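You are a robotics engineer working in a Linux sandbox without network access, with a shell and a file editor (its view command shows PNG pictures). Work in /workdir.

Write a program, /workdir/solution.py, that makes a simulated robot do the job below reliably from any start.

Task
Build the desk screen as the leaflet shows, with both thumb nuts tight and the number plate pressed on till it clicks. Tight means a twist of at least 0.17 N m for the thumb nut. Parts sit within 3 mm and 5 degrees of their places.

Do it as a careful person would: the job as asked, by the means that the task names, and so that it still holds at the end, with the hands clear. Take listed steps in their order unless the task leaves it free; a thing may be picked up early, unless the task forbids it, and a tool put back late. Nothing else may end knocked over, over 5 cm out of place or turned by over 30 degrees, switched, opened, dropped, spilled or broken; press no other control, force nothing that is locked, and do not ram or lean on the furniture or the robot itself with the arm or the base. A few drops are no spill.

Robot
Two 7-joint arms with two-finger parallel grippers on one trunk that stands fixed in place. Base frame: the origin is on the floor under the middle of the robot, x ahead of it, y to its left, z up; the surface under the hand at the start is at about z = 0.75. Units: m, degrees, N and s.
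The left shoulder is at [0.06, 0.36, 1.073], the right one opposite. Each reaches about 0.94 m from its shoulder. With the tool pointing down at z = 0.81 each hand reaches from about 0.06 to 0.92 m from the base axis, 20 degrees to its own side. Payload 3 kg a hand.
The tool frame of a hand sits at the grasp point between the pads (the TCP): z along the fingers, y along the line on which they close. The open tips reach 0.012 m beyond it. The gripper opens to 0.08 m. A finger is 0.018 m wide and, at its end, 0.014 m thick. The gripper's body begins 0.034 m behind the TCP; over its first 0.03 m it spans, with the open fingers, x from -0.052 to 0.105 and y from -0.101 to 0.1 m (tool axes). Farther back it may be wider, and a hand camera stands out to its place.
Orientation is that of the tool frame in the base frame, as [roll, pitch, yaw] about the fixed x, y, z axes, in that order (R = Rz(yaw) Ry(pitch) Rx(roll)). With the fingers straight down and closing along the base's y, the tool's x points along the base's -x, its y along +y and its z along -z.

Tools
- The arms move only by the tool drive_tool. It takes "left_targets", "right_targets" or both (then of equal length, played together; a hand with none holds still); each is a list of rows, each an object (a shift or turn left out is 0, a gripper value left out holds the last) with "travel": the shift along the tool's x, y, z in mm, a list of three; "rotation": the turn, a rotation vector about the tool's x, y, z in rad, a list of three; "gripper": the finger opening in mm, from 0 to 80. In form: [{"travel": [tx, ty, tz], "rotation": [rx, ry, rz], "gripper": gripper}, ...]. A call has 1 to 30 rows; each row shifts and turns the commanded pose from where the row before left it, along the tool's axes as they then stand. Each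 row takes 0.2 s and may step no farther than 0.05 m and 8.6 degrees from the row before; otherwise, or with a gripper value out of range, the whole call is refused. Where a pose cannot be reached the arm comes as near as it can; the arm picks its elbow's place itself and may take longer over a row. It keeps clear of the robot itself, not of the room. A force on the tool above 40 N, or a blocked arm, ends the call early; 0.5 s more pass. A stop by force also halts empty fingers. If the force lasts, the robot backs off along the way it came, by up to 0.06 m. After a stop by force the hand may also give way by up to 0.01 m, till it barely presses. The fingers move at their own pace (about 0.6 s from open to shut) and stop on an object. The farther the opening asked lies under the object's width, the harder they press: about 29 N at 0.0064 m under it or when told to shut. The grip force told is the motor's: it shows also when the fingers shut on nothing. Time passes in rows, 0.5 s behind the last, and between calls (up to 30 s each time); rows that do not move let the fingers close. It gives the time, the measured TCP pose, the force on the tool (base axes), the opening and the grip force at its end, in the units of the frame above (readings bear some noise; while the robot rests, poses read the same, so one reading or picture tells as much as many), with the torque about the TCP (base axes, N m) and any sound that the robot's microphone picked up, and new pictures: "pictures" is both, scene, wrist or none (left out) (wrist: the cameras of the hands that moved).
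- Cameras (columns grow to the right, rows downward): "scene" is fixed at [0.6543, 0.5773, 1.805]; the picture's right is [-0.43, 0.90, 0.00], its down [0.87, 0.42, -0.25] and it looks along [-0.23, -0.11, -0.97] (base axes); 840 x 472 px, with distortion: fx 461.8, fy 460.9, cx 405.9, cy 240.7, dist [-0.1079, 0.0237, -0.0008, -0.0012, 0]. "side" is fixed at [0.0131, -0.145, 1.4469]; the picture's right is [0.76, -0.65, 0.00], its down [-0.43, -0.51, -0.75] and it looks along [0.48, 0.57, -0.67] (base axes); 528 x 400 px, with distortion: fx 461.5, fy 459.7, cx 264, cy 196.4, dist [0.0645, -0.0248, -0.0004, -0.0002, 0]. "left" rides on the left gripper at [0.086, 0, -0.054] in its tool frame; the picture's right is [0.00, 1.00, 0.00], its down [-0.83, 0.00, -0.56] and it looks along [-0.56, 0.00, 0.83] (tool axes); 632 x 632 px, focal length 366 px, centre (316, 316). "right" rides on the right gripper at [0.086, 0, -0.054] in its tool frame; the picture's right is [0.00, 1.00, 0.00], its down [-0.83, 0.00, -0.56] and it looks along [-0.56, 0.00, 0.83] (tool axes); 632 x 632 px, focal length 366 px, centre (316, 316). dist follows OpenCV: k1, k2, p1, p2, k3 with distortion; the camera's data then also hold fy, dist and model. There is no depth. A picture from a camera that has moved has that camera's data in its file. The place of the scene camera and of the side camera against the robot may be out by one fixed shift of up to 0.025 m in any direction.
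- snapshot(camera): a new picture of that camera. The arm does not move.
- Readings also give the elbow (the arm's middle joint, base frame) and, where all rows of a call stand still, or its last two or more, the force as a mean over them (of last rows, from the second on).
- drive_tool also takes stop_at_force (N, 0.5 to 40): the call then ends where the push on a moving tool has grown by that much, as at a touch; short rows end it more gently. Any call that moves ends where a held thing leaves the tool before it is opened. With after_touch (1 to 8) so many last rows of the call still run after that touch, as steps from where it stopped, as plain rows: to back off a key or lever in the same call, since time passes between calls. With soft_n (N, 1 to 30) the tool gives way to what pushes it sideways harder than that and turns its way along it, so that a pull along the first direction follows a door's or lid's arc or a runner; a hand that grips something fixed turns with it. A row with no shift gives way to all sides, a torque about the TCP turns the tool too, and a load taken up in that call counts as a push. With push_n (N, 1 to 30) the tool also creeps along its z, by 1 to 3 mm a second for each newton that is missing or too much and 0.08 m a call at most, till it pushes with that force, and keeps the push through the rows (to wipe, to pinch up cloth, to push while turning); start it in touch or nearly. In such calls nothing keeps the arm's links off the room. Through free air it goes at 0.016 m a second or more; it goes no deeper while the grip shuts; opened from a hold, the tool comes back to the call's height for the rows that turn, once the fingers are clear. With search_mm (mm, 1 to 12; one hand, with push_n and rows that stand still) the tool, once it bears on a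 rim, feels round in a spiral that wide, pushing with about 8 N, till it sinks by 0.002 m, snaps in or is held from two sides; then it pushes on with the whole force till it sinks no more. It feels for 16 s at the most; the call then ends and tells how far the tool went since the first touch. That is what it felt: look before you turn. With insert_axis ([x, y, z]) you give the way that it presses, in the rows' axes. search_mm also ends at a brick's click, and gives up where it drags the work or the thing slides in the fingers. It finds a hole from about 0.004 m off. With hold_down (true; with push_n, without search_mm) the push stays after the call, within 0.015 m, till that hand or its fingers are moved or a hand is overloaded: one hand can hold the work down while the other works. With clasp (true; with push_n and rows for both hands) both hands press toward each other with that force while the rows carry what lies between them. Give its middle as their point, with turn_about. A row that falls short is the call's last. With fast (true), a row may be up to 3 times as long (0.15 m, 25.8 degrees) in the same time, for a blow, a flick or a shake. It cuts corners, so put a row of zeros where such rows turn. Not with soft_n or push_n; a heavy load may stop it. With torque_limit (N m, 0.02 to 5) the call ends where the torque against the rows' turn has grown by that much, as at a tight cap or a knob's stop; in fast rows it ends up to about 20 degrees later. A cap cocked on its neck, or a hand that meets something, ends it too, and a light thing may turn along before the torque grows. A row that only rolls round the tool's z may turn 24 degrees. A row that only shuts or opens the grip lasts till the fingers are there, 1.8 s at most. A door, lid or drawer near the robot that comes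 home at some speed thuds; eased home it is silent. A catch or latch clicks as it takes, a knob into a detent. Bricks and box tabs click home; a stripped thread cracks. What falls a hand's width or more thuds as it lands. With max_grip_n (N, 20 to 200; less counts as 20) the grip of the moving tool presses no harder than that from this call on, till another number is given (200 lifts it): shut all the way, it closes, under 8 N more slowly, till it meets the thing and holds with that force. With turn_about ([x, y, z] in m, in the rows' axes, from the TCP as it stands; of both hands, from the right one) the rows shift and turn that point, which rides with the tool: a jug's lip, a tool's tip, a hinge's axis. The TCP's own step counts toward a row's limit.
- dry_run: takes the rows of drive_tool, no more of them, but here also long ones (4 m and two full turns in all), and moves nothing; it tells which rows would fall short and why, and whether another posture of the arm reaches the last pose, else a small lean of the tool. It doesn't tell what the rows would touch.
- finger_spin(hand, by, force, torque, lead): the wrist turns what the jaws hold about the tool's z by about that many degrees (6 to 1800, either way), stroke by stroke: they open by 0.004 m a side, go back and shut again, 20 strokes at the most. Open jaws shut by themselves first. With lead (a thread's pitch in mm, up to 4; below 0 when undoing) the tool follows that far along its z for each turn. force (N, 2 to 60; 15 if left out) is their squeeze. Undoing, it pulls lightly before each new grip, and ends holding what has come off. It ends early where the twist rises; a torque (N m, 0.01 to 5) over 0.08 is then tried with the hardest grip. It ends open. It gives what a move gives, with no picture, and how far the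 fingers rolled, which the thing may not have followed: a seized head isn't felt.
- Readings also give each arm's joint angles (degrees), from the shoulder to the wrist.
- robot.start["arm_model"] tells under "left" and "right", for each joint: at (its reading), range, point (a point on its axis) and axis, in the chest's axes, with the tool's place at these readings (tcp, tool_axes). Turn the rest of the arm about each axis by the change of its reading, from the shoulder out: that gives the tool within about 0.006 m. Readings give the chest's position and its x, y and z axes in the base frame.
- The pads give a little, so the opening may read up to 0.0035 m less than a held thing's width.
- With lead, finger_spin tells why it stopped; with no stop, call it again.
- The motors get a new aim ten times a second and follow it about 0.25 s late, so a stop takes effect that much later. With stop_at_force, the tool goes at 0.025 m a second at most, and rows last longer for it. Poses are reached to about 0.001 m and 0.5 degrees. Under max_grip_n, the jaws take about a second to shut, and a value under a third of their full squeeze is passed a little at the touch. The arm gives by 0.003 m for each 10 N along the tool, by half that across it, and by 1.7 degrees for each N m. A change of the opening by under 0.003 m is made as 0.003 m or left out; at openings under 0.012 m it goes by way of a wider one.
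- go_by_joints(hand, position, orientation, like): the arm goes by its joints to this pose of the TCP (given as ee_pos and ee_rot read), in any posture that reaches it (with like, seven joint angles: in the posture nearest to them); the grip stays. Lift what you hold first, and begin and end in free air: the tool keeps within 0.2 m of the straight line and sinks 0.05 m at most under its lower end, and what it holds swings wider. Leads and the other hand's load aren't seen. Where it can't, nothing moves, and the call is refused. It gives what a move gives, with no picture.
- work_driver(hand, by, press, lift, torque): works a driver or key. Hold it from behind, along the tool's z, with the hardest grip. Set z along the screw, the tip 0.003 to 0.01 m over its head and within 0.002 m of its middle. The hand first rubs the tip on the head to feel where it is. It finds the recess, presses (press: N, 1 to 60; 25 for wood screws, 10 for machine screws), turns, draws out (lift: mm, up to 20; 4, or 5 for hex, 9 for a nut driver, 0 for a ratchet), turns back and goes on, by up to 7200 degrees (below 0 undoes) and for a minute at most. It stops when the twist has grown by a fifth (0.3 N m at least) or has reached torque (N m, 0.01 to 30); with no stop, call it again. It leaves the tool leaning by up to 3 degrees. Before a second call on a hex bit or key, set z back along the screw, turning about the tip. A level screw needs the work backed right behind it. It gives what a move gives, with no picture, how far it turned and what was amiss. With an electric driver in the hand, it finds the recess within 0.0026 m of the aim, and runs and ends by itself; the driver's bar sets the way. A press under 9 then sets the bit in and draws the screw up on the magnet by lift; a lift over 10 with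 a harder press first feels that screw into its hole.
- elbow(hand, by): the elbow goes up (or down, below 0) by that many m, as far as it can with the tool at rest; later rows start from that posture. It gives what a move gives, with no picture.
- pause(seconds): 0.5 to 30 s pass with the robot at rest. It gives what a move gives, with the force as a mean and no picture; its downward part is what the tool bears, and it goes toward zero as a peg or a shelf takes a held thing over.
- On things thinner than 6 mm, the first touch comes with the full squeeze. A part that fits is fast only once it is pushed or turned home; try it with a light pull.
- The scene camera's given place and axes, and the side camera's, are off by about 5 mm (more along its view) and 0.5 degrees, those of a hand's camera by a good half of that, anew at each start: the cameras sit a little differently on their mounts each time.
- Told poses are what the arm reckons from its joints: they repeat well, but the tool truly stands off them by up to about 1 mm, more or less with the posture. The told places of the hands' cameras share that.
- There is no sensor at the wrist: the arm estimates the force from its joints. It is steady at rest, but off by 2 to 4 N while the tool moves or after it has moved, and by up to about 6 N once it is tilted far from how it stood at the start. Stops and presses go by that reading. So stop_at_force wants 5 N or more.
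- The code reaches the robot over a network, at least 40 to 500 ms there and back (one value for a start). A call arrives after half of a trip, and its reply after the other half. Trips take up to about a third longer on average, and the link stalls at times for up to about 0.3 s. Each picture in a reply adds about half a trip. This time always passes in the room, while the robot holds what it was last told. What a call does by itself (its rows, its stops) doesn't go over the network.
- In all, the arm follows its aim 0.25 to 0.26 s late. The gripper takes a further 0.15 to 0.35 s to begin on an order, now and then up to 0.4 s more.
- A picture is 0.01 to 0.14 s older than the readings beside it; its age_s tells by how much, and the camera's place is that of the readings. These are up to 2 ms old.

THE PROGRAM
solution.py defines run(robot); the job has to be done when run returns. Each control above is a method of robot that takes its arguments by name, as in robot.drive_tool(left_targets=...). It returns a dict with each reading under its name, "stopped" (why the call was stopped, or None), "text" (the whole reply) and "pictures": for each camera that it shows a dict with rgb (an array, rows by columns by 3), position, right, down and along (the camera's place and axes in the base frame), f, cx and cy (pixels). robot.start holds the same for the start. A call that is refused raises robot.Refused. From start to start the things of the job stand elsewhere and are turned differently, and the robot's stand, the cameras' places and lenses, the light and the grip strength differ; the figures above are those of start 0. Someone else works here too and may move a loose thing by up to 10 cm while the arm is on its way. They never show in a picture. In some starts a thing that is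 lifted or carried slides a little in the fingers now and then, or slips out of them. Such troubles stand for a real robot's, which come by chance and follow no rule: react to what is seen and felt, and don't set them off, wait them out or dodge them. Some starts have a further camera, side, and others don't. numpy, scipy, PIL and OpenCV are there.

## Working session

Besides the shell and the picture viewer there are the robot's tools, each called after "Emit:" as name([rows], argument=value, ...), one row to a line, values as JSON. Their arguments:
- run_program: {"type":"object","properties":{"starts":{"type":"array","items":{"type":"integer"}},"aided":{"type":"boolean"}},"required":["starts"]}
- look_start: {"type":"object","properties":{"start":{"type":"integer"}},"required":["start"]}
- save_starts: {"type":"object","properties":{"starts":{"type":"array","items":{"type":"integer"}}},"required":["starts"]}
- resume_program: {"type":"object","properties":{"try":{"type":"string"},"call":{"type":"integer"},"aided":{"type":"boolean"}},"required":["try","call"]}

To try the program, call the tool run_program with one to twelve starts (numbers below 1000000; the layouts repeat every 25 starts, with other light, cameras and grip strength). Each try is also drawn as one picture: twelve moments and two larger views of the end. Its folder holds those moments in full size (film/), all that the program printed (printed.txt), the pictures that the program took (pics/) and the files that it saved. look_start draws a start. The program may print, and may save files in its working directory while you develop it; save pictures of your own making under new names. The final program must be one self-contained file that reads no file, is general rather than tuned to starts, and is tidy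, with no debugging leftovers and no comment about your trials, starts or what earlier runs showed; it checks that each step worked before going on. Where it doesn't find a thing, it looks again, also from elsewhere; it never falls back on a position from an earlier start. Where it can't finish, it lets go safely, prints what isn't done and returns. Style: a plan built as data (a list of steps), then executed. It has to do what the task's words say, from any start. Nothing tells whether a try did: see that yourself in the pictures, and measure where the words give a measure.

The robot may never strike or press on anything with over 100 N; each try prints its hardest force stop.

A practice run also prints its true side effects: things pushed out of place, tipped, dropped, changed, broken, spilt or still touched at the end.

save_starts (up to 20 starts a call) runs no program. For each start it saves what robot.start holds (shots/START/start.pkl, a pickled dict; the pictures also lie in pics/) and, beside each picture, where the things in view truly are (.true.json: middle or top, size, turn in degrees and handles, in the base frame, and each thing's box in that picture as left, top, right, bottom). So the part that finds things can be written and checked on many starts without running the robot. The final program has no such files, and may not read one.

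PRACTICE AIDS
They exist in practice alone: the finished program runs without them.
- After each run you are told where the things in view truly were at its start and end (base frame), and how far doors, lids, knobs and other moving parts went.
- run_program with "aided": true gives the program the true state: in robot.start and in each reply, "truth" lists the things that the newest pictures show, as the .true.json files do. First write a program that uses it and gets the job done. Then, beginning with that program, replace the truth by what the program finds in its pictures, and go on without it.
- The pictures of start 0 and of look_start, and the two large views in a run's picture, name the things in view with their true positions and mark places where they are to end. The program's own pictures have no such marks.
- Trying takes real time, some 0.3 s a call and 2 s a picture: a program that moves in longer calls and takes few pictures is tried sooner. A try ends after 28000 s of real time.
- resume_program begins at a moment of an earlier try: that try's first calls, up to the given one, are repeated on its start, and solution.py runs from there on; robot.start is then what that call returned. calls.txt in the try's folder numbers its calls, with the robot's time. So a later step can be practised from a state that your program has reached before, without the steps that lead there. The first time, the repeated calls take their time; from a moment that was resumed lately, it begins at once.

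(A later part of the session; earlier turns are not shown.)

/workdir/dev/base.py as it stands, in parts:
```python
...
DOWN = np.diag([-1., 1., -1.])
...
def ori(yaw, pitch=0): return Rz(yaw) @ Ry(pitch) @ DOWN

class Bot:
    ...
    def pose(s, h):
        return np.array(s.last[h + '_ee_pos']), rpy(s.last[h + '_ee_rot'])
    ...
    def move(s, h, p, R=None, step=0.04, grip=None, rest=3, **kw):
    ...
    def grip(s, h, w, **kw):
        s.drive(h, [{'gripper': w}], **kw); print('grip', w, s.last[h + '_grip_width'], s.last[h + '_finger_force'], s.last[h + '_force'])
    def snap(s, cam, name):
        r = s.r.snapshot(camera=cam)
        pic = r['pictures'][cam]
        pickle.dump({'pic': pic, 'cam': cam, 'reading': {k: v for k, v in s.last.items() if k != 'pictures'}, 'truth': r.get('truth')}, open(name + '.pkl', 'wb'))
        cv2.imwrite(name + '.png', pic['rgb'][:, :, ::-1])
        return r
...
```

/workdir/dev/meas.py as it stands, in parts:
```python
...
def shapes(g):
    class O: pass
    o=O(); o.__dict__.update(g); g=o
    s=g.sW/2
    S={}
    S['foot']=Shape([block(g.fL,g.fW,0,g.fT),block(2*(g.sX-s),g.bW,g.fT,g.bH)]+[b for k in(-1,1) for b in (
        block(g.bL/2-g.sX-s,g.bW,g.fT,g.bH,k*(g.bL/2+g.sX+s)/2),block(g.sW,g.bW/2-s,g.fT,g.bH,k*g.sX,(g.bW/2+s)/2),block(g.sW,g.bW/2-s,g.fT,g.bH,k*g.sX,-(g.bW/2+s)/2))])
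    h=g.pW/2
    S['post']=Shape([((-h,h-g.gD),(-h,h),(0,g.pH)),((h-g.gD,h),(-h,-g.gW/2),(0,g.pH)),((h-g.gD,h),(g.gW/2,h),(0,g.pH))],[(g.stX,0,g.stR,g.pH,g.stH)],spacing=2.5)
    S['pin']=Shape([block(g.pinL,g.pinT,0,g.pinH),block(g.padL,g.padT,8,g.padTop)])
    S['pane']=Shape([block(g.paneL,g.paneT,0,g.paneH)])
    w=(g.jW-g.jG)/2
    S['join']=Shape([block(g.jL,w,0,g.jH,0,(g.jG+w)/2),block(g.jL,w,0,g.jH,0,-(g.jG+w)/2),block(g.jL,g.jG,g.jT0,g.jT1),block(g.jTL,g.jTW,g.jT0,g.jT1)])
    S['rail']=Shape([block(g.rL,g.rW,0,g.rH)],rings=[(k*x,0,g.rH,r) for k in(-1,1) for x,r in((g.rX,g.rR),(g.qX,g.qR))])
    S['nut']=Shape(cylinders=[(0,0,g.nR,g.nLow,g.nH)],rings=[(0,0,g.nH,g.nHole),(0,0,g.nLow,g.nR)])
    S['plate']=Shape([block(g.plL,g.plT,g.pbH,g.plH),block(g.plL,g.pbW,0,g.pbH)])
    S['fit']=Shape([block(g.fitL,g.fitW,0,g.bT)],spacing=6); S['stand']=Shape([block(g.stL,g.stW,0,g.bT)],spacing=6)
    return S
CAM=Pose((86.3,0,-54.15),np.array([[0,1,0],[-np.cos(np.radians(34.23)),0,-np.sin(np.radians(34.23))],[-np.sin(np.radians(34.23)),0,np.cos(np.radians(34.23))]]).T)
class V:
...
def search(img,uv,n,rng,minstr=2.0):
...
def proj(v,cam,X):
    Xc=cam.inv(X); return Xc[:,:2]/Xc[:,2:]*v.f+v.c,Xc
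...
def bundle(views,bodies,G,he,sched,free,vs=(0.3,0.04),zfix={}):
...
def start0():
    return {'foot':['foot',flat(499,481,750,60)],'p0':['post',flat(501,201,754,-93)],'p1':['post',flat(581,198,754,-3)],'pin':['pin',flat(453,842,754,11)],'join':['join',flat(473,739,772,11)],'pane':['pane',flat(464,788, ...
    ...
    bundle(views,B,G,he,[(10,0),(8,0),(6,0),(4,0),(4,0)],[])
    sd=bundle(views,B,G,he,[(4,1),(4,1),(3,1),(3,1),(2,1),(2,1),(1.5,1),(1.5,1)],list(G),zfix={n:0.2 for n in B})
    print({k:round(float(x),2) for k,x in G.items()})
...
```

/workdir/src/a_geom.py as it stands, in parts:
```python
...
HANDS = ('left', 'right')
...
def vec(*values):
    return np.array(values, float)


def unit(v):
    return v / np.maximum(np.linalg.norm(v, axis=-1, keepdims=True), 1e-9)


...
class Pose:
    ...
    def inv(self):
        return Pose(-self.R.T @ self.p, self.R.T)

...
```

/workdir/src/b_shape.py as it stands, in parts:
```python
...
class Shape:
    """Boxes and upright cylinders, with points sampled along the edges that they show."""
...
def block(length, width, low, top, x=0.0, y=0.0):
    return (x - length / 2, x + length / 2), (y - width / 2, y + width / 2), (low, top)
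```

View /workdir/dev/m.png

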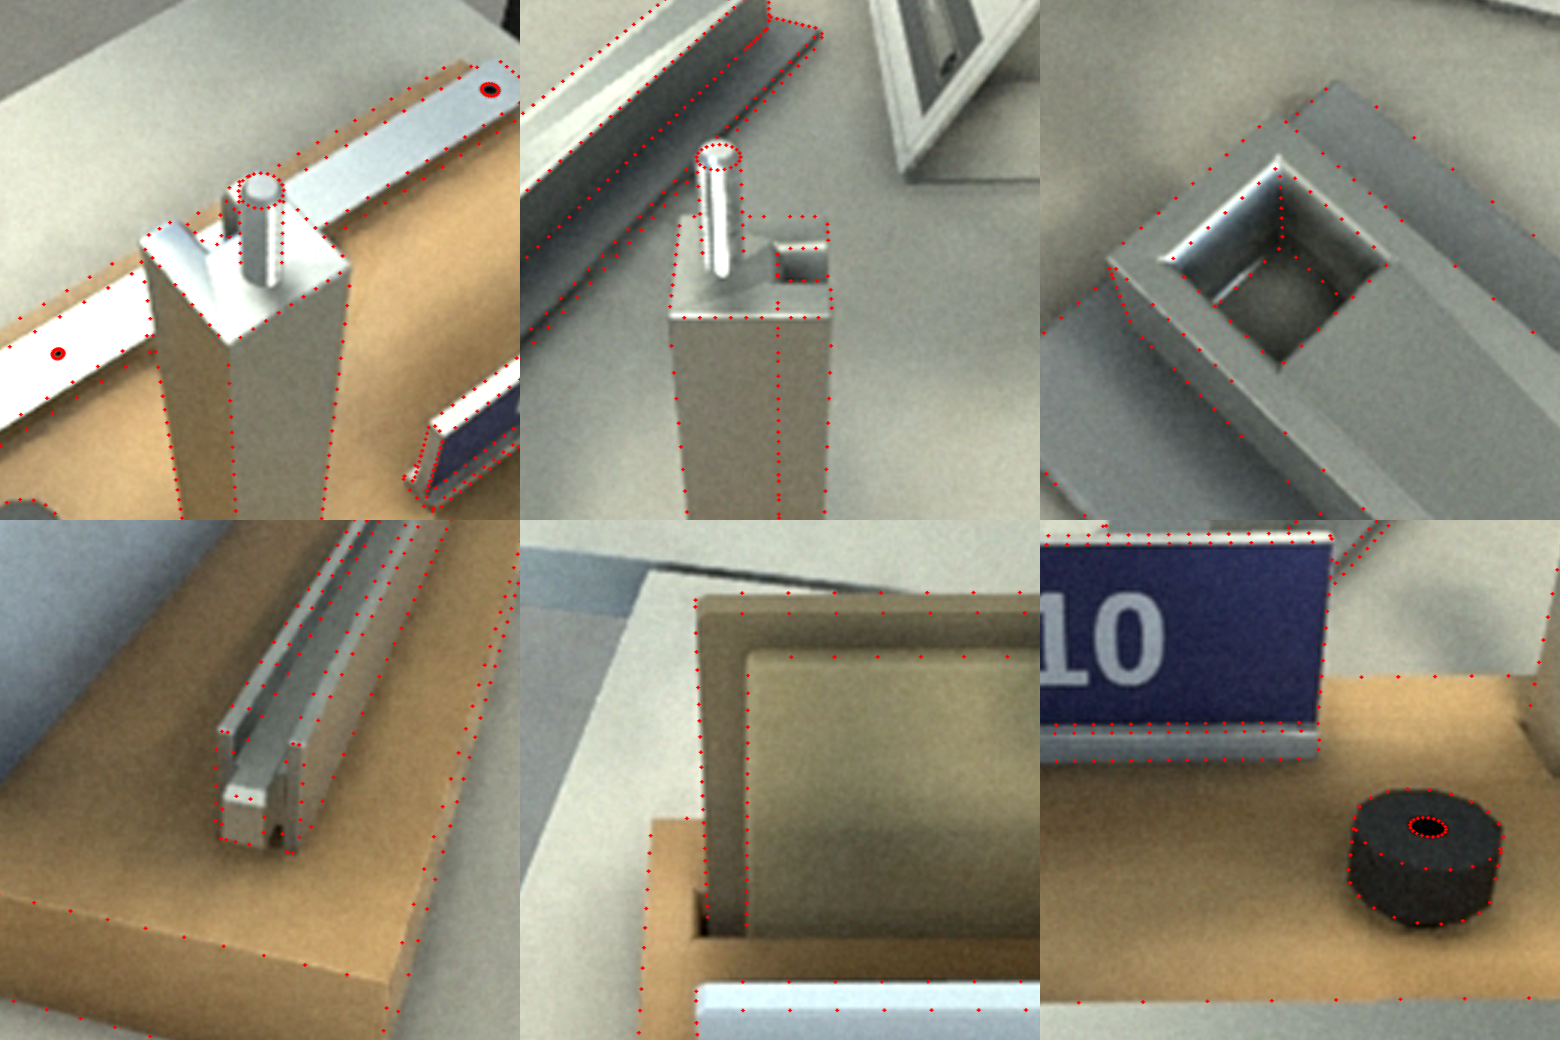

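```bash
cd /workdir; cat > dev/e4.py <<'E'
def run(robot):
    b = Bot(robot); h = 'left'
    b.move('right', [0.35, -0.3, 1.15], DOWN)
    rng = np.random.default_rng(0)
    log = []
    def path(pts, **kw):
        rows = []; p0, R0 = b.cmd[h]
        for p, R in pts:
            rv = Rot.from_matrix(R0.T @ R).as_rotvec()
            rows.append({'travel': (R0.T @ (p - p0) * 1000).tolist(), 'rotation': rv.tolist()}); p0, R0 = p, R
        b.cmd[h] = p0, R0
        b.last = robot.drive_tool(left_targets=rows, **kw)
    def err(tag):
        p, R = b.pose(h); p0, R0 = b.cmd[h]
        log.append((tag, np.r_[(p - p0) * 1000, np.degrees(Rot.from_matrix(R @ R0.T).as_rotvec())], b.last[h + '_force'], b.last[h + '_ft_torque']))
    def small(p, R, s=1.0):
        return p + rng.normal(0, 0.0007 * s, 3), Rot.from_rotvec(np.radians(rng.normal(0, 0.2 * s, 3))).as_matrix() @ R
    Z = np.array([0, 0, 0.001])
    for i in range(12):
        P = np.array([0.5, 0.45, 1.03]) + rng.uniform(-1, 1, 3) * [0.1, 0.12, 0.02]; R = ori(rng.uniform(-60, 60))
        p0, R0 = b.cmd[h]; b.cmd[h] = P, R
        b.last = robot.drive_tool(left_targets=b.rows(p0, R0, P, R)); err('long0')
        path([(P, R)] * 3); err('long+3')
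        p, r = small(P, R); path([(p, r)] * 3); err('small')
        path([(p - Z * 3 * k, r) for k in (1, 2, 3)]); err('down9')
        p, r = small(P, R); path([(p + Z * 10, r), (p + Z * 5, r), (p, r), (p, r), (p, r)]); err('reapp')
        p, r = small(P, R); d = np.array([1, 1, 1]) * 0.001; w = np.radians([0.35, 0.35, 0.35])
        path([(p + d * a, Rot.from_rotvec(w * a).as_matrix() @ r) for a in (3, -2.4, 1.8, -1.4, 1.0, -0.7, 0.4, -0.2, 0)]); err('dither')
        path([(p - Z * 3 * k, r) for k in (1, 2, 3)], stop_at_force=8); err('down9slow')
        p, r = small(P, R)
        path([(p + d * a, Rot.from_rotvec(w * a).as_matrix() @ r) for a in (6, 6, 4, 2, 0, 0, 0)]); err('diag')
        p, r = small(P, R)
        path([(p + d * a, Rot.from_rotvec(w * a).as_matrix() @ r) for a in (6, 6, 4, 2, 1, .5, 0, 0, 0)]); err('diagslow')
        b.last = robot.pause(seconds=2); err('pause')
    pickle.dump(log, open('log.pkl', 'wb'))
E
cat dev/base.py dev/e4.py > solution.py
```

```text
(no output)
```

Emit:
run_program(starts=[0])

```text
start 0: the program ran to its end; ended at 210 s after 121 calls; force stops 0; side effects: none; picture: runs/006_start0/film.png
truly, at the start (base frame, m): screen foot middle [0.499, 0.481, 0.769], turned 60.0 degrees; grooved post middle [0.501, 0.201, 0.862], turned -93.0 degrees; grooved post middle [0.581, 0.198, 0.862], turned -3.0 degrees; pin board middle [0.453, 0.842, 0.804], turned 11.0 degrees; joining rail middle [0.473, 0.739, 0.782], turned 11.0 degrees; frosted pane middle [0.464, 0.788, 0.787], turned 11.0 degrees; top rail middle [0.466, 0.103, 0.777], turned -3.0 degrees; thumb nut middle [0.448, 0.151, 0.779], turned -93.0 degrees; thumb nut middle [0.538, 0.146, 0.78], turned -93.0 degrees; number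 plate middle [0.386, 0.207, 0.792], turned -3.0 degrees; fittings board middle [0.469, 0.158, 0.761], turned -93.0 degrees; light switch rocker middle [0.885, 0.15, 1.193], turned to 7.0 degrees (shut -7.0, open 7.0); panel stand middle [0.463, 0.793, 0.761], turned -79.0 degrees
truly, at the end (base frame, m): screen foot middle [0.499, 0.481, 0.769], turned 60.0 degrees; grooved post middle [0.501, 0.201, 0.862], turned -93.0 degrees; grooved post middle [0.581, 0.198, 0.862], turned -3.0 degrees; pin board middle [0.453, 0.842, 0.804], turned 11.0 degrees; joining rail middle [0.473, 0.739, 0.782], turned 11.0 degrees; frosted pane middle [0.464, 0.788, 0.787], turned 11.0 degrees; top rail middle [0.466, 0.103, 0.777], turned -3.0 degrees; thumb nut middle [0.448, 0.151, 0.779], turned -93.0 degrees; thumb nut middle [0.538, 0.146, 0.78], turned -93.0 degrees; number plate middle [0.386, 0.207, 0.792], turned -3.0 degrees; fittings board middle [0.469, 0.158, 0.761], turned -93.0 degrees
truly, parts that move: light switch rocker turns from -7 (shut) to 7 (open) degrees: 7 at the start, 7 to 7 on the way, 7 at the end
r [ 0.3498 -0.2993  1.1496] err [-0.2  0.7 -0.4] [-0. -0.  0.] q [ 24 -50  -9 149  -7  80  19] F [-0.8, -0.1, 0.2] w 0.0801
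```

```bash
cd /workdir; python3 -c "
import pickle,numpy as np
np.set_printoptions(precision=2,suppress=True,linewidth=200)
L=pickle.load(open('runs/006_start0/log.pkl','rb'))
E=np.array([l[1] for l in L]).reshape(12,-1,6); m=np.median(E,1,keepdims=True)
print(m[:,0])
for k in range(E.shape[1]): print(L[k][0].ljust(10),'mean',(E-m)[:,k].mean(0),'rms',np.sqrt(((E-m)[:,k]**2).mean(0)),'max',np.abs(E-m)[:,k].max(0))
print(np.std([l[2] for l in L],0),np.std([l[3] for l in L],0))
"
```

```text
[[-0.07  0.38  0.59  0.12 -0.09  0.08]
 [-0.37  0.27  0.14  0.03 -0.08 -0.15]
 [ 0.05  0.69  0.19 -0.08 -0.07 -0.06]
 [ 0.    0.59 -0.11  0.02 -0.13 -0.09]
 [ 0.22  0.79  0.07  0.05 -0.17  0.03]
 [ 0.16  0.92 -0.09 -0.25 -0.09 -0.02]
 [ 0.27  0.91 -0.06 -0.08 -0.08 -0.03]
 [ 0.63  0.93  0.23 -0.08 -0.1  -0.14]
 [ 0.8   0.49  0.04 -0.02 -0.19 -0.11]
 [ 0.69  0.51  0.18  0.01 -0.11 -0.14]
 [ 0.34  0.66 -0.05 -0.01 -0.12  0.08]
 [ 0.52  0.82 -0.31 -0.06 -0.11 -0.11]]
long0      mean [-0.22 -0.05 -0.16  0.06  0.03 -0.02] rms [0.33 0.27 0.36 0.17 0.1  0.17] max [0.53 0.72 0.96 0.38 0.28 0.28]
long+3     mean [-0.22 -0.08 -0.11  0.05  0.04  0.01] rms [0.27 0.27 0.18 0.11 0.11 0.12] max [0.68 0.44 0.36 0.22 0.28 0.2 ]
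small      mean [ 0.03 -0.16 -0.05  0.02 -0.02  0.03] rms [0.3  0.33 0.36 0.14 0.14 0.15] max [0.57 0.72 0.63 0.27 0.31 0.26]
down9      mean [ 0.04 -0.08 -0.02 -0.02 -0.01 -0.01] rms [0.19 0.31 0.23 0.14 0.11 0.15] max [0.37 0.58 0.35 0.3  0.24 0.26]
reapp      mean [-0.01  0.07  0.12  0.03  0.03 -0.06] rms [0.23 0.25 0.24 0.13 0.1  0.13] max [0.53 0.52 0.55 0.27 0.19 0.34]
dither     mean [-0.01 -0.06 -0.08  0.01 -0.05 -0.06] rms [0.25 0.3  0.2  0.07 0.11 0.11] max [0.46 0.59 0.38 0.17 0.22 0.18]
down9slow  mean [-0.12 -0.1  -0.18  0.01 -0.03 -0.06] rms [0.31 0.25 0.35 0.07 0.11 0.11] max [0.53 0.55 0.78 0.17 0.22 0.18]
diag       mean [ 0.28  0.09  0.16 -0.03  0.03  0.12] rms [0.39 0.28 0.25 0.17 0.15 0.17] max [0.83 0.51 0.49 0.41 0.35 0.34]
diagslow   mean [ 0.21  0.07  0.15 -0.01  0.05  0.03] rms [0.33 0.17 0.21 0.1  0.23 0.1 ] max [0.71 0.42 0.41 0.24 0.42 0.23]
pause      mean [ 0.21  0.07  0.14 -0.    0.05  0.03] rms [0.33 0.19 0.2  0.1  0.22 0.1 ] max [0.71 0.52 0.41 0.24 0.34 0.23]
[0.64 0.73 0.76] [0.13 0.1  0.1 ]
```

```bash
cd /workdir; cat > dev/fing.py <<'E'
import sys; sys.path.insert(0,'dev')
from meas import *
from scipy.optimize import least_squares
he0=vec(-2.97,-1.06,-3.97,-0.24,0.07,0.01)
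P=dict(xa=-8.75,za=-6.5,xb=8.75,zb=12,c0=9.5,c1=9.5,d0=8.,d1=8.,e=0,fx=30,fz=-36,g0=0,g1=0,h0=0,h1=0)
def lines(P,w):
    L=[]
    for k in(-1,1):
        y=lambda a:k*(w/2+a)
        L+=[((P['xa'],y(1.5),P['za']),(P['xa'],y(6.5),P['za']),6),((P['xb'],y(2),P['zb']),(P['xb'],y(7),P['zb']),6),
            ((P['xb'],y(P['c0']),-4),(P['xb'],y(P['c1']),10),10),((-7,y(P['d0']),P['za']),(7,y(P['d1']),P['za']),8),((-7.5,y(P['e']),P['za']),(-3,y(P['e']),P['za']),4)]
    L+=[((P['fx'],-14,P['fz']),(P['fx'],14,P['fz']),14)]
    X=np.concatenate([np.linspace(a,b,n) for a,b,n in L]);T=np.concatenate([np.tile(unit(vec(*b)-a),(n,1)) for a,b,n in L])
    return X,T,np.concatenate([[i]*l[2] for i,l in enumerate(L)])
class V2: pass
def fromstart(s,h):
    d=pickle.load(open(f'shots/{s}/start.pkl','rb'));v=V2();v.img=d['pictures'][h]['rgb'].astype(np.float32);v.img*=150/np.percentile(v.img,90);v.f=365.5;v.c=vec(315.5,315.5);v.w=d[h+'_grip_width']*1000;return v
def pr(v,he,P):
    X,T,I=lines(P,v.w);cam=CAM@small(he);uv=proj(v,cam,X)[0];d=unit(proj(v,cam,X+T*.1)[0]-uv);return uv,np.c_[-d[:,1],d[:,0]],I
if __name__=='__main__':
    vs=[V(f'runs/004_start0/fing{w}.pkl') for w in(80,60,40,20)]+[V(f) for f in sorted(glob.glob('runs/005_start0/*.pkl'))[::8]]
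    v=vs[0]; cam=CAM@small(he0)
    def ray(u,vv): return cam.R@vec((631-u-315.5)/365.5,(631-vv-315.5)/365.5,1)
    def atx(u,vv,x): r=ray(u,vv); return cam.p+r*(x-cam.p[0])/r[0]
    for nm,(a,b,x) in dict(A0=(218,84,-8.75),A1=(328,86,-8.75),C0=(128,219,8.75),C1=(228,398,8.75),B1=(365,397,8.75),D=(145,217,8.75)).items(): print(nm,atx(65+a/3.6,100+b/3.6,x))
    print('body',atx(316,21.5,30),atx(316,21.5,20))
    P['fz']=atx(316,21.5,30)[2];P['za']=atx(65+218/3.6,100+84/3.6,-8.75)[2];P['zb']=atx(65+228/3.6,100+398/3.6,8.75)[2]
    P['c0']=abs(atx(65+128/3.6,100+219/3.6,8.75)[1])-40;P['c1']=abs(atx(65+228/3.6,100+398/3.6,8.75)[1])-40;P['d0']=P['d1']=abs(atx(65+218/3.6,100+84/3.6,-8.75)[1])-40
    keys=['xa','za','xb','zb','c0','c1','d0','d1','e','fz']
    he=he0.copy()
    for rng in(5,4,3,2,2):
        M=[]
        for v in vs:
            uv,n,I=pr(v,he,P);off,w=search(v.img,uv,n,rng);M.append((uv+n*off[:,None],n,w))
        def f(x):
            Q={**P,**dict(zip(keys,x[6:]))}
            return np.concatenate([((pr(v,x[:6],Q)[0]-m)*n).sum(1)*w for v,(m,n,w) in zip(vs,M)]+[(x[:6]-he0)/vec(.01,.1,.01,.001,.01,.01)*1.0])
        r=least_squares(f,np.r_[he,[P[k] for k in keys]],loss='soft_l1',f_scale=0.3);P.update(zip(keys,r.x[6:]));he=r.x[:6]
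    print({k:round(float(P[k]),2) for k in keys},he,np.sqrt(np.mean(r.fun**2)))
    for v in vs[:5]:
        uv,n,I=pr(v,he,P);off,w=search(v.img,uv,n,2);print(v.w,np.array([np.median(off[I==i]) for i in range(I.max()+1)]))
    pickle.dump(P,open('dev/fing.pkl','wb'))
    for s in range(15):
      for h in HANDS[:1+(s<5)]:
        v=fromstart(s,h);he=np.zeros(6)
        best=[]
        uv,n,I=pr(v,he,P)
        g=cv2.GaussianBlur(v.img.mean(2),(0,0),2);gx=cv2.Sobel(g,-1,1,0)/8;gy=cv2.Sobel(g,-1,0,1)/8
        for dx in np.arange(-7,7.1,.7):
          for dy in np.arange(-7,7.1,.7):
            for dz in np.arange(-7,7.1,1.4):
              q=np.round(proj(v,CAM@small(vec(dx,dy,dz,0,0,0)),lines(P,v.w)[0][I<10])[0] if 0 else (lambda Xc:Xc[:,:2]/Xc[:,2:]*v.f+v.c)(globals().setdefault('XC',CAM.inv(lines(P,80.1)[0][I<10]))-(dx,dy,dz))).astype(int)
              best.append((np.minimum(np.abs(gx[q[:,1],q[:,0]]*n[I<10,0]+gy[q[:,1],q[:,0]]*n[I<10,1]),15).sum(),dx,dy,dz))
        he[:3]=max(best)[1:]
        for rng in(6,4,3,2):
            uv,n,I=pr(v,he,P);off,w=search(v.img,uv,n,rng);m=uv+n*off[:,None]
            r=least_squares(lambda x:np.r_[((pr(v,x,P)[0]-m)*n).sum(1)*w/0.3,x/vec(3,3,3,.3,.3,.3)],he,loss='soft_l1');he=r.x
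        print(s,h,he,np.array([np.median(off[I==i]) for i in range(I.max()+1)]))
E
python3 dev/fing.py
```

```text
A0 [-8.75 48.2  -5.13]
A1 [-8.75 40.04 -4.98]
C0 [ 8.75 49.   -5.3 ]
C1 [ 8.75 48.62  9.64]
B1 [ 8.75 38.12  9.56]
D [ 8.75 47.79 -5.45]
body [ 30.    -2.98 -38.99] [ 20.    -2.99 -35.99]
{'xa': -8.04, 'za': -5.68, 'xb': 8.71, 'zb': 9.7, 'c0': 9.42, 'c1': 9.26, 'd0': 8.0, 'd1': 8.01, 'e': -0.59, 'fz': -38.98} [-2.97 -1.06 -3.97 -0.24  0.08 -0.05] 0.44408720776384547
80.10000000000001 [-0.04  0.29 -0.03  0.07 -0.43 -0.21  0.2  -0.08  0.01  0.13  0.18]
60.0 [-0.01  0.24 -0.16 -0.01 -0.22 -0.33  0.21 -0.13  0.12  0.9   0.18]
39.9 [ 0.06  0.2  -0.37 -0.12 -0.68 -0.22  0.28  0.13  0.24  0.92  0.13]
20.1 [ 0.1   0.19  0.09  0.31 -1.76  0.    0.26 -0.24 -0.16 -0.43  0.04]
80.10000000000001 [-0.19  0.08 -0.09 -0.01 -0.65 -0.11  0.2  -0.15  0.1   0.1  -0.35]
0 left [-3.22 -1.14 -3.99 -0.28  0.18 -0.12] [-0.15  0.14 -0.05 -0.01 -0.38 -0.2   0.13 -0.01  0.07  0.38  0.03]
0 right [-1.38  2.34 -6.02  0.    0.   -0.06] [-0.03  0.05 -0.05 -0.03 -0.74  0.32 -0.08  0.19 -0.15 -0.33  0.18]
1 left [ 1.5   0.64 -1.5   0.01 -0.33 -0.1 ] [ 0.07 -0.08 -0.06 -0.08  0.23 -0.23  0.09  0.    0.08  0.98  0.01]
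1 right [-1.13  2.17  1.48  0.63  0.    0.24] [ 0.15 -0.12 -0.04 -0.12  0.25 -0.07  0.12  0.12  0.06 -0.05  0.01]
2 left [-1.69  1.4  -0.9   0.34 -0.05 -0.28] [-0.12  0.02 -0.12  0.17 -0.21  0.07  0.04  0.05  0.03  0.07  0.  ]
2 right [-4.61  0.92 -4.32 -0.82 -0.19  0.03] [ 0.13 -0.16 -0.06  0.12 -0.61  0.09  0.11  0.21 -0.08  0.31  0.07]
3 left [ 3.43  0.88 -2.03 -0.29 -0.03 -0.19] [-0.11  0.06 -0.11 -0.03 -0.26 -0.15  0.14 -0.01  0.    0.62  0.02]
3 right [ 1.41 -1.36  0.7   0.2  -0.1  -0.07] [-0.05  0.06 -0.02 -0.07  0.46  0.36 -0.23  0.04  0.02  0.55 -4.37]
4 left [ 0.26  3.39  1.51  0.24 -0.1   0.05] [-0.23  0.24 -0.09  0.04 -0.12  0.15 -0.18 -0.12  0.07 -0.03  0.02]
4 right [-1.72 -0.38  6.32  0.11  0.13 -0.12] [ 0.06  0.24  0.06 -0.13  0.1   0.29 -0.1   0.01 -0.02  0.21 -4.66]
5 left [-0.42  2.17 -0.4   0.19  0.55 -0.14] [-0.29  0.27 -0.1   0.11 -0.58  0.12 -0.15 -0.   -0.03  0.35 -0.07]
6 left [ 0.95  2.48  0.7   0.23  0.09 -0.24] [-0.06 -0.11 -0.09  0.01 -0.02 -0.19  0.16  0.01  0.08  0.39 -0.03]
7 left [-1.51 -2.85 -0.02  0.06  0.07 -0.41] [-0.13  0.21 -0.   -0.04 -0.47 -0.1  -0.13 -0.18  0.14  0.27  0.25]
8 left [-0.33  1.71  3.6   0.01  0.05  0.05] [-0.38  0.24 -0.09  0.03  0.12  0.05 -0.19 -0.07  0.13  0.51 -4.63]
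9 left [-3.27  0.32  7.17 -0.04  0.22 -0.01] [-0.16  0.26  0.07 -0.02 -0.53 -0.05 -0.09 -0.03  0.06  0.17  0.25]
10 left [-3.38  1.3  -0.24  0.45  0.17  0.26] [-0.16  0.08 -0.1   0.1  -0.58 -0.05  0.06 -0.07  0.13  0.18 -0.  ]
11 left [-3.25  2.98  0.92  0.08  0.03  0.13] [-0.23 -0.02 -0.09  0.06 -0.98  0.07  0.04  0.04  0.05 -0.14  0.02]
12 left [-1.56 -0.92  1.26 -0.22 -0.14  0.08] [ 0.07 -0.06 -0.03 -0.03 -1.06 -0.2   0.17 -0.01  0.23  0.43 -4.66]
13 left [-2.71  1.04 -2.3  -0.23  0.56  0.05] [-0.33  0.35 -0.08  0.09  0.41  0.27 -0.23 -0.02  0.02 -0.38  0.03]
14 left [-0.8  -1.64  1.33 -0.02  0.32 -0.46] [-0.3   0.41  0.03 -0.1  -0.57 -0.11 -0.17 -0.13  0.11  0.51 -0.75]
```

```bash
cd /workdir; python3 - <<'E'
import re
s=open('dev/meas.py').read()
s=s.replace("S['post']=Shape([((-h,h-g.gD),(-h,h),(0,g.pH)),((h-g.gD,h),(-h,-g.gW/2),(0,g.pH)),((h-g.gD,h),(g.gW/2,h),(0,g.pH))]","S['post']=Shape([((-h,h-g.gD),(-h,h),(0,g.pH)),((0,h),(-h,-g.gW/2),(0,g.pH)),((0,h),(g.gW/2,h),(0,g.pH))]")
s=s.replace("S['foot']=Shape([block(g.fL,g.fW,0,g.fT),","S['foot']=Shape([block(g.fL,g.fW,0,g.fT),block(g.bL-2,g.bW-2,1,g.sF),").replace("G=dict(","G=dict(sF=9,")
s=s.replace("zfix={n:0.2 for n in B}","zfix={n:0.01 for n in B}").replace("    sd=bundle(","    for n,(k,p) in start0().items(): B[n][1].p[2]=p.p[2]\n    sd=bundle(")
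open('dev/meas.py','w').write(s)
E
python3 dev/meas.py tool | tail -15 | cut -c1-900
cat > dev/e5.py <<'E'
def run(robot):
    b = Bot(robot); h = 'left'
    b.move('right', [0.35, -0.3, 1.15], DOWN)
    b.move(h, [0.499, 0.481, 0.9], ori(60.5), grip=60)
    b.move(h, [0.499, 0.481, 0.778], stop_at_force=8)
    b.grip(h, 0)
    b.move(h, [0.499, 0.481, 0.80], step=0.005)
    print(robot.pause(seconds=1)['left_force'])
    b.move(h, [0.42, 0.47, 0.80], ori(10), step=0.01)
    b.move(h, [0.42, 0.47, 0.776], stop_at_force=8)
    b.grip(h, 60)
    b.move(h, [0.42, 0.47, 0.95])
    b.move(h, [0.4, 0.62, 0.95], ori(11), grip=0)
    b.move(h, [0.4, 0.62, 0.768])
    b.move(h, [0.392, 0.71, 0.768], stop_at_force=15)
    b.move(h, [0.4, 0.62, 0.768])
    b.move(h, [0.4, 0.62, 1.05])
    b.snap('scene', 'a')
E
cat dev/base.py dev/e5.py > solution.py
```

```text
1.5 1 rms 0.277 he [-2.96 -1.15 -3.78 -0.23  0.07  0.01]
{'sF': 9.0, 'fL': 358.88, 'fW': 90.0, 'fT': 7.68, 'bL': 337.99, 'bW': 35.92, 'bH': 37.08, 'sX': 150.06, 'sW': 23.29, 'pW': 21.67, 'pH': 195.44, 'gW': 6.95, 'gD': 7.26, 'stX': -4.0, 'stR': 2.85, 'stH': 213.73, 'pinL': 290.97, 'pinT': 5.53, 'pinH': 99.92, 'padL': 273.22, 'padT': 10.69, 'padTop': 93.03, 'paneL': 291.22, 'paneT': 5.9, 'paneH': 58.78, 'jL': 275.87, 'jW': 13.07, 'jH': 19.31, 'jG': 7.92, 'jTL': 291.03, 'jTW': 6.18, 'jT0': 6.22, 'jT1': 13.99, 'rL': 334.02, 'rW': 22.44, 'rH': 10.0, 'rX': 153.95, 'rR': 3.12, 'qX': 29.99, 'qR': 1.72, 'nR': 12.05, 'nH': 14.68, 'nLow': 3.87, 'nHole': 2.9, 'plL': 109.29, 'plT': 5.22, 'plH': 46.38, 'pbW': 12.05, 'pbH': 7.16, 'fitL': 329.67, 'fitW': 159.93, 'stL': 320.03, 'stW': 160.09, 'bT': 21.33}
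foot [499.2  480.78 750.  ] 60.49 0.07
p0 [500.8  201.13 754.  ] -92.71 0.05
p1 [580.7  197.32 754.  ] -2.83 0.04
pin [453.31 841.81 754.  ] 11.17 0.07
join [473.72 738.96 772.  ] 11.23 0.02
pane [464.07 787.85 758.  ] 11.21 0.23
rail [466.12 102.59 771.99] -2.69 0.03
n0 [448.38 150.41 772.  ] 0.54 0.0
n1 [538.23 146.19 772.  ] 1.38 0.0
plate [385.99 206.47 772.  ] -2.68 0.14
fit [468.63 157.45 750.  ] -2.69 0.01
stand [463.1  792.97 750.  ] 11.2 0.03
view err [0.16 0.18 0.16 0.02 0.02 0.02] sd he [0.06 0.06 0.08 0.01 0.01 0.01]
```

Emit:
run_program(starts=[0])

```text
start 0: the program ran to its end; ended at 41 s after 16 calls; force stops 0; side effects: none; picture: runs/007_start0/film.png
truly, at the start (base frame, m): screen foot middle [0.499, 0.481, 0.769], turned 60.0 degrees; grooved post middle [0.501, 0.201, 0.862], turned -93.0 degrees; grooved post middle [0.581, 0.198, 0.862], turned -3.0 degrees; pin board middle [0.453, 0.842, 0.804], turned 11.0 degrees; joining rail middle [0.473, 0.739, 0.782], turned 11.0 degrees; frosted pane middle [0.464, 0.788, 0.787], turned 11.0 degrees; top rail middle [0.466, 0.103, 0.777], turned -3.0 degrees; thumb nut middle [0.448, 0.151, 0.779], turned -93.0 degrees; thumb nut middle [0.538, 0.146, 0.78], turned -93.0 degrees; number plate middle [0.386, 0.207, 0.792], turned -3.0 degrees; fittings board middle [0.469, 0.158, 0.761], turned -93.0 degrees; light switch rocker middle [0.885, 0.15, 1.193], turned to 7.0 degrees (shut -7.0, open 7.0); panel stand middle [0.463, 0.793, 0.761], turned -79.0 degrees
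truly, at the end (base frame, m): screen foot middle [0.421, 0.471, 0.769], turned 10.0 degrees; grooved post middle [0.501, 0.201, 0.862], turned -93.0 degrees; grooved post middle [0.581, 0.198, 0.862], turned -3.0 degrees; pin board middle [0.457, 0.867, 0.804], turned 3.0 degrees; joining rail middle [0.463, 0.762, 0.782], turned 3.0 degrees; frosted pane middle [0.46, 0.815, 0.788], turned 3.0 degrees; top rail middle [0.466, 0.103, 0.777], turned -3.0 degrees; thumb nut middle [0.448, 0.151, 0.779], turned -93.0 degrees; thumb nut middle [0.538, 0.146, 0.78], turned -93.0 degrees; number plate middle [0.386, 0.207, 0.792], turned -3.0 degrees; panel stand middle [0.46, 0.818, 0.761], turned -87.0 degrees; screen leaflet middle [0.754, 0.69, 0.883], turned -91.0 degrees
truly, parts that move: light switch rocker turns from -7 (shut) to 7 (open) degrees: 7 at the start, 7 to 7 on the way, 7 at the end
r [ 0.3498 -0.2993  1.1496] err [-0.2  0.7 -0.4] [-0. -0.  0.] q [ 24 -50  -9 149  -7  80  19] F [-0.8, -0.1, 0.2] w 0.0801
l [0.4991 0.4807 0.8996] err [ 0.1 -0.3 -0.4] [ 0.  -0.1 -0.1] q [-32   2  17 146  -1  32  46] F [-0.1, 1.0, -0.2] w 0.06
l [0.499  0.481  0.7783] err [0.  0.  0.3] [ 0.  -0.1 -0.1] q [-29  22  10 144 -16  15  56] F [-0.4, 0.2, 0.3] w 0.06
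grip 0 0.036 29.2 [0.0, -0.2, 0.8]
l [0.4987 0.4812 0.7998] err [-0.3  0.2 -0.2] [ 0.  -0.1 -0.2] q [-30  18  13 145 -13  18  54] F [-0.1, 0.1, -20.5] w 0.036
[0.0, 0.1, -20.5]
l [0.4201 0.4702 0.8006] err [0.1 0.2 0.6] [0.1 0.  0.2] q [-43  11  21 159 -20  12   8] F [-0.1, -0.3, -20.5] w 0.036
STOPPED stopped in row 2 (left hand): the force on the tool changed by as much as was asked; the commanded pose now lies on the row's line, as far along as the tool got
   TEXT ["stopped in row 2 (left hand): the force on the tool changed by as much as was asked; the commanded pose now lies on the row's line, as far along as the tool got"]
l [0.4208 0.4706 0.7808] err [0.8 0.6 4.8] [0.1 0.  0.2] q [-41  16  17 157 -30   9  16] F [-1.1, 0.2, -20.3] w 0.036
grip 60 0.06 0.1 [-0.4, 0.3, 0.6]
l [0.4189 0.4703 0.9491] err [-1.1  0.3 -0.9] [-0.1 -0.   0. ] q [-47 -21  32 158  17  41 -19] F [0.3, 0.8, 0.1] w 0.06
l [0.3993 0.6208 0.9492] err [-0.7  0.8 -0.8] [-0.3 -0.3 -0.2] q [-58 -10  21 149   6  40 -31] F [0.4, -0.2, 0.3] w 0.0
l [0.4002 0.6203 0.7672] err [ 0.2  0.3 -0.8] [-0.3 -0.3 -0.2] q [-54  22  12 148 -22  11 -11] F [-0.6, 1.0, 1.7] w 0.0
l [0.3918 0.7105 0.7672] err [-0.2  0.5 -0.8] [ 0.1 -0.2 -0.3] q [-62  27  12 138 -20  16 -22] F [0.7, -2.4, 1.5] w 0.0
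l [0.4002 0.6206 0.7673] err [ 0.2  0.6 -0.7] [ 0.  -0.2 -0.2] q [-54  22  12 148 -23  11 -10] F [0.2, 0.2, -0.4] w 0.0
l [0.3991 0.6197 1.0497] err [-0.9 -0.3 -0.3] [ 0.  -0.2 -0.2] q [-62 -21  23 143  10  57 -35] F [0.3, 0.8, 0.5] w 0.0
```

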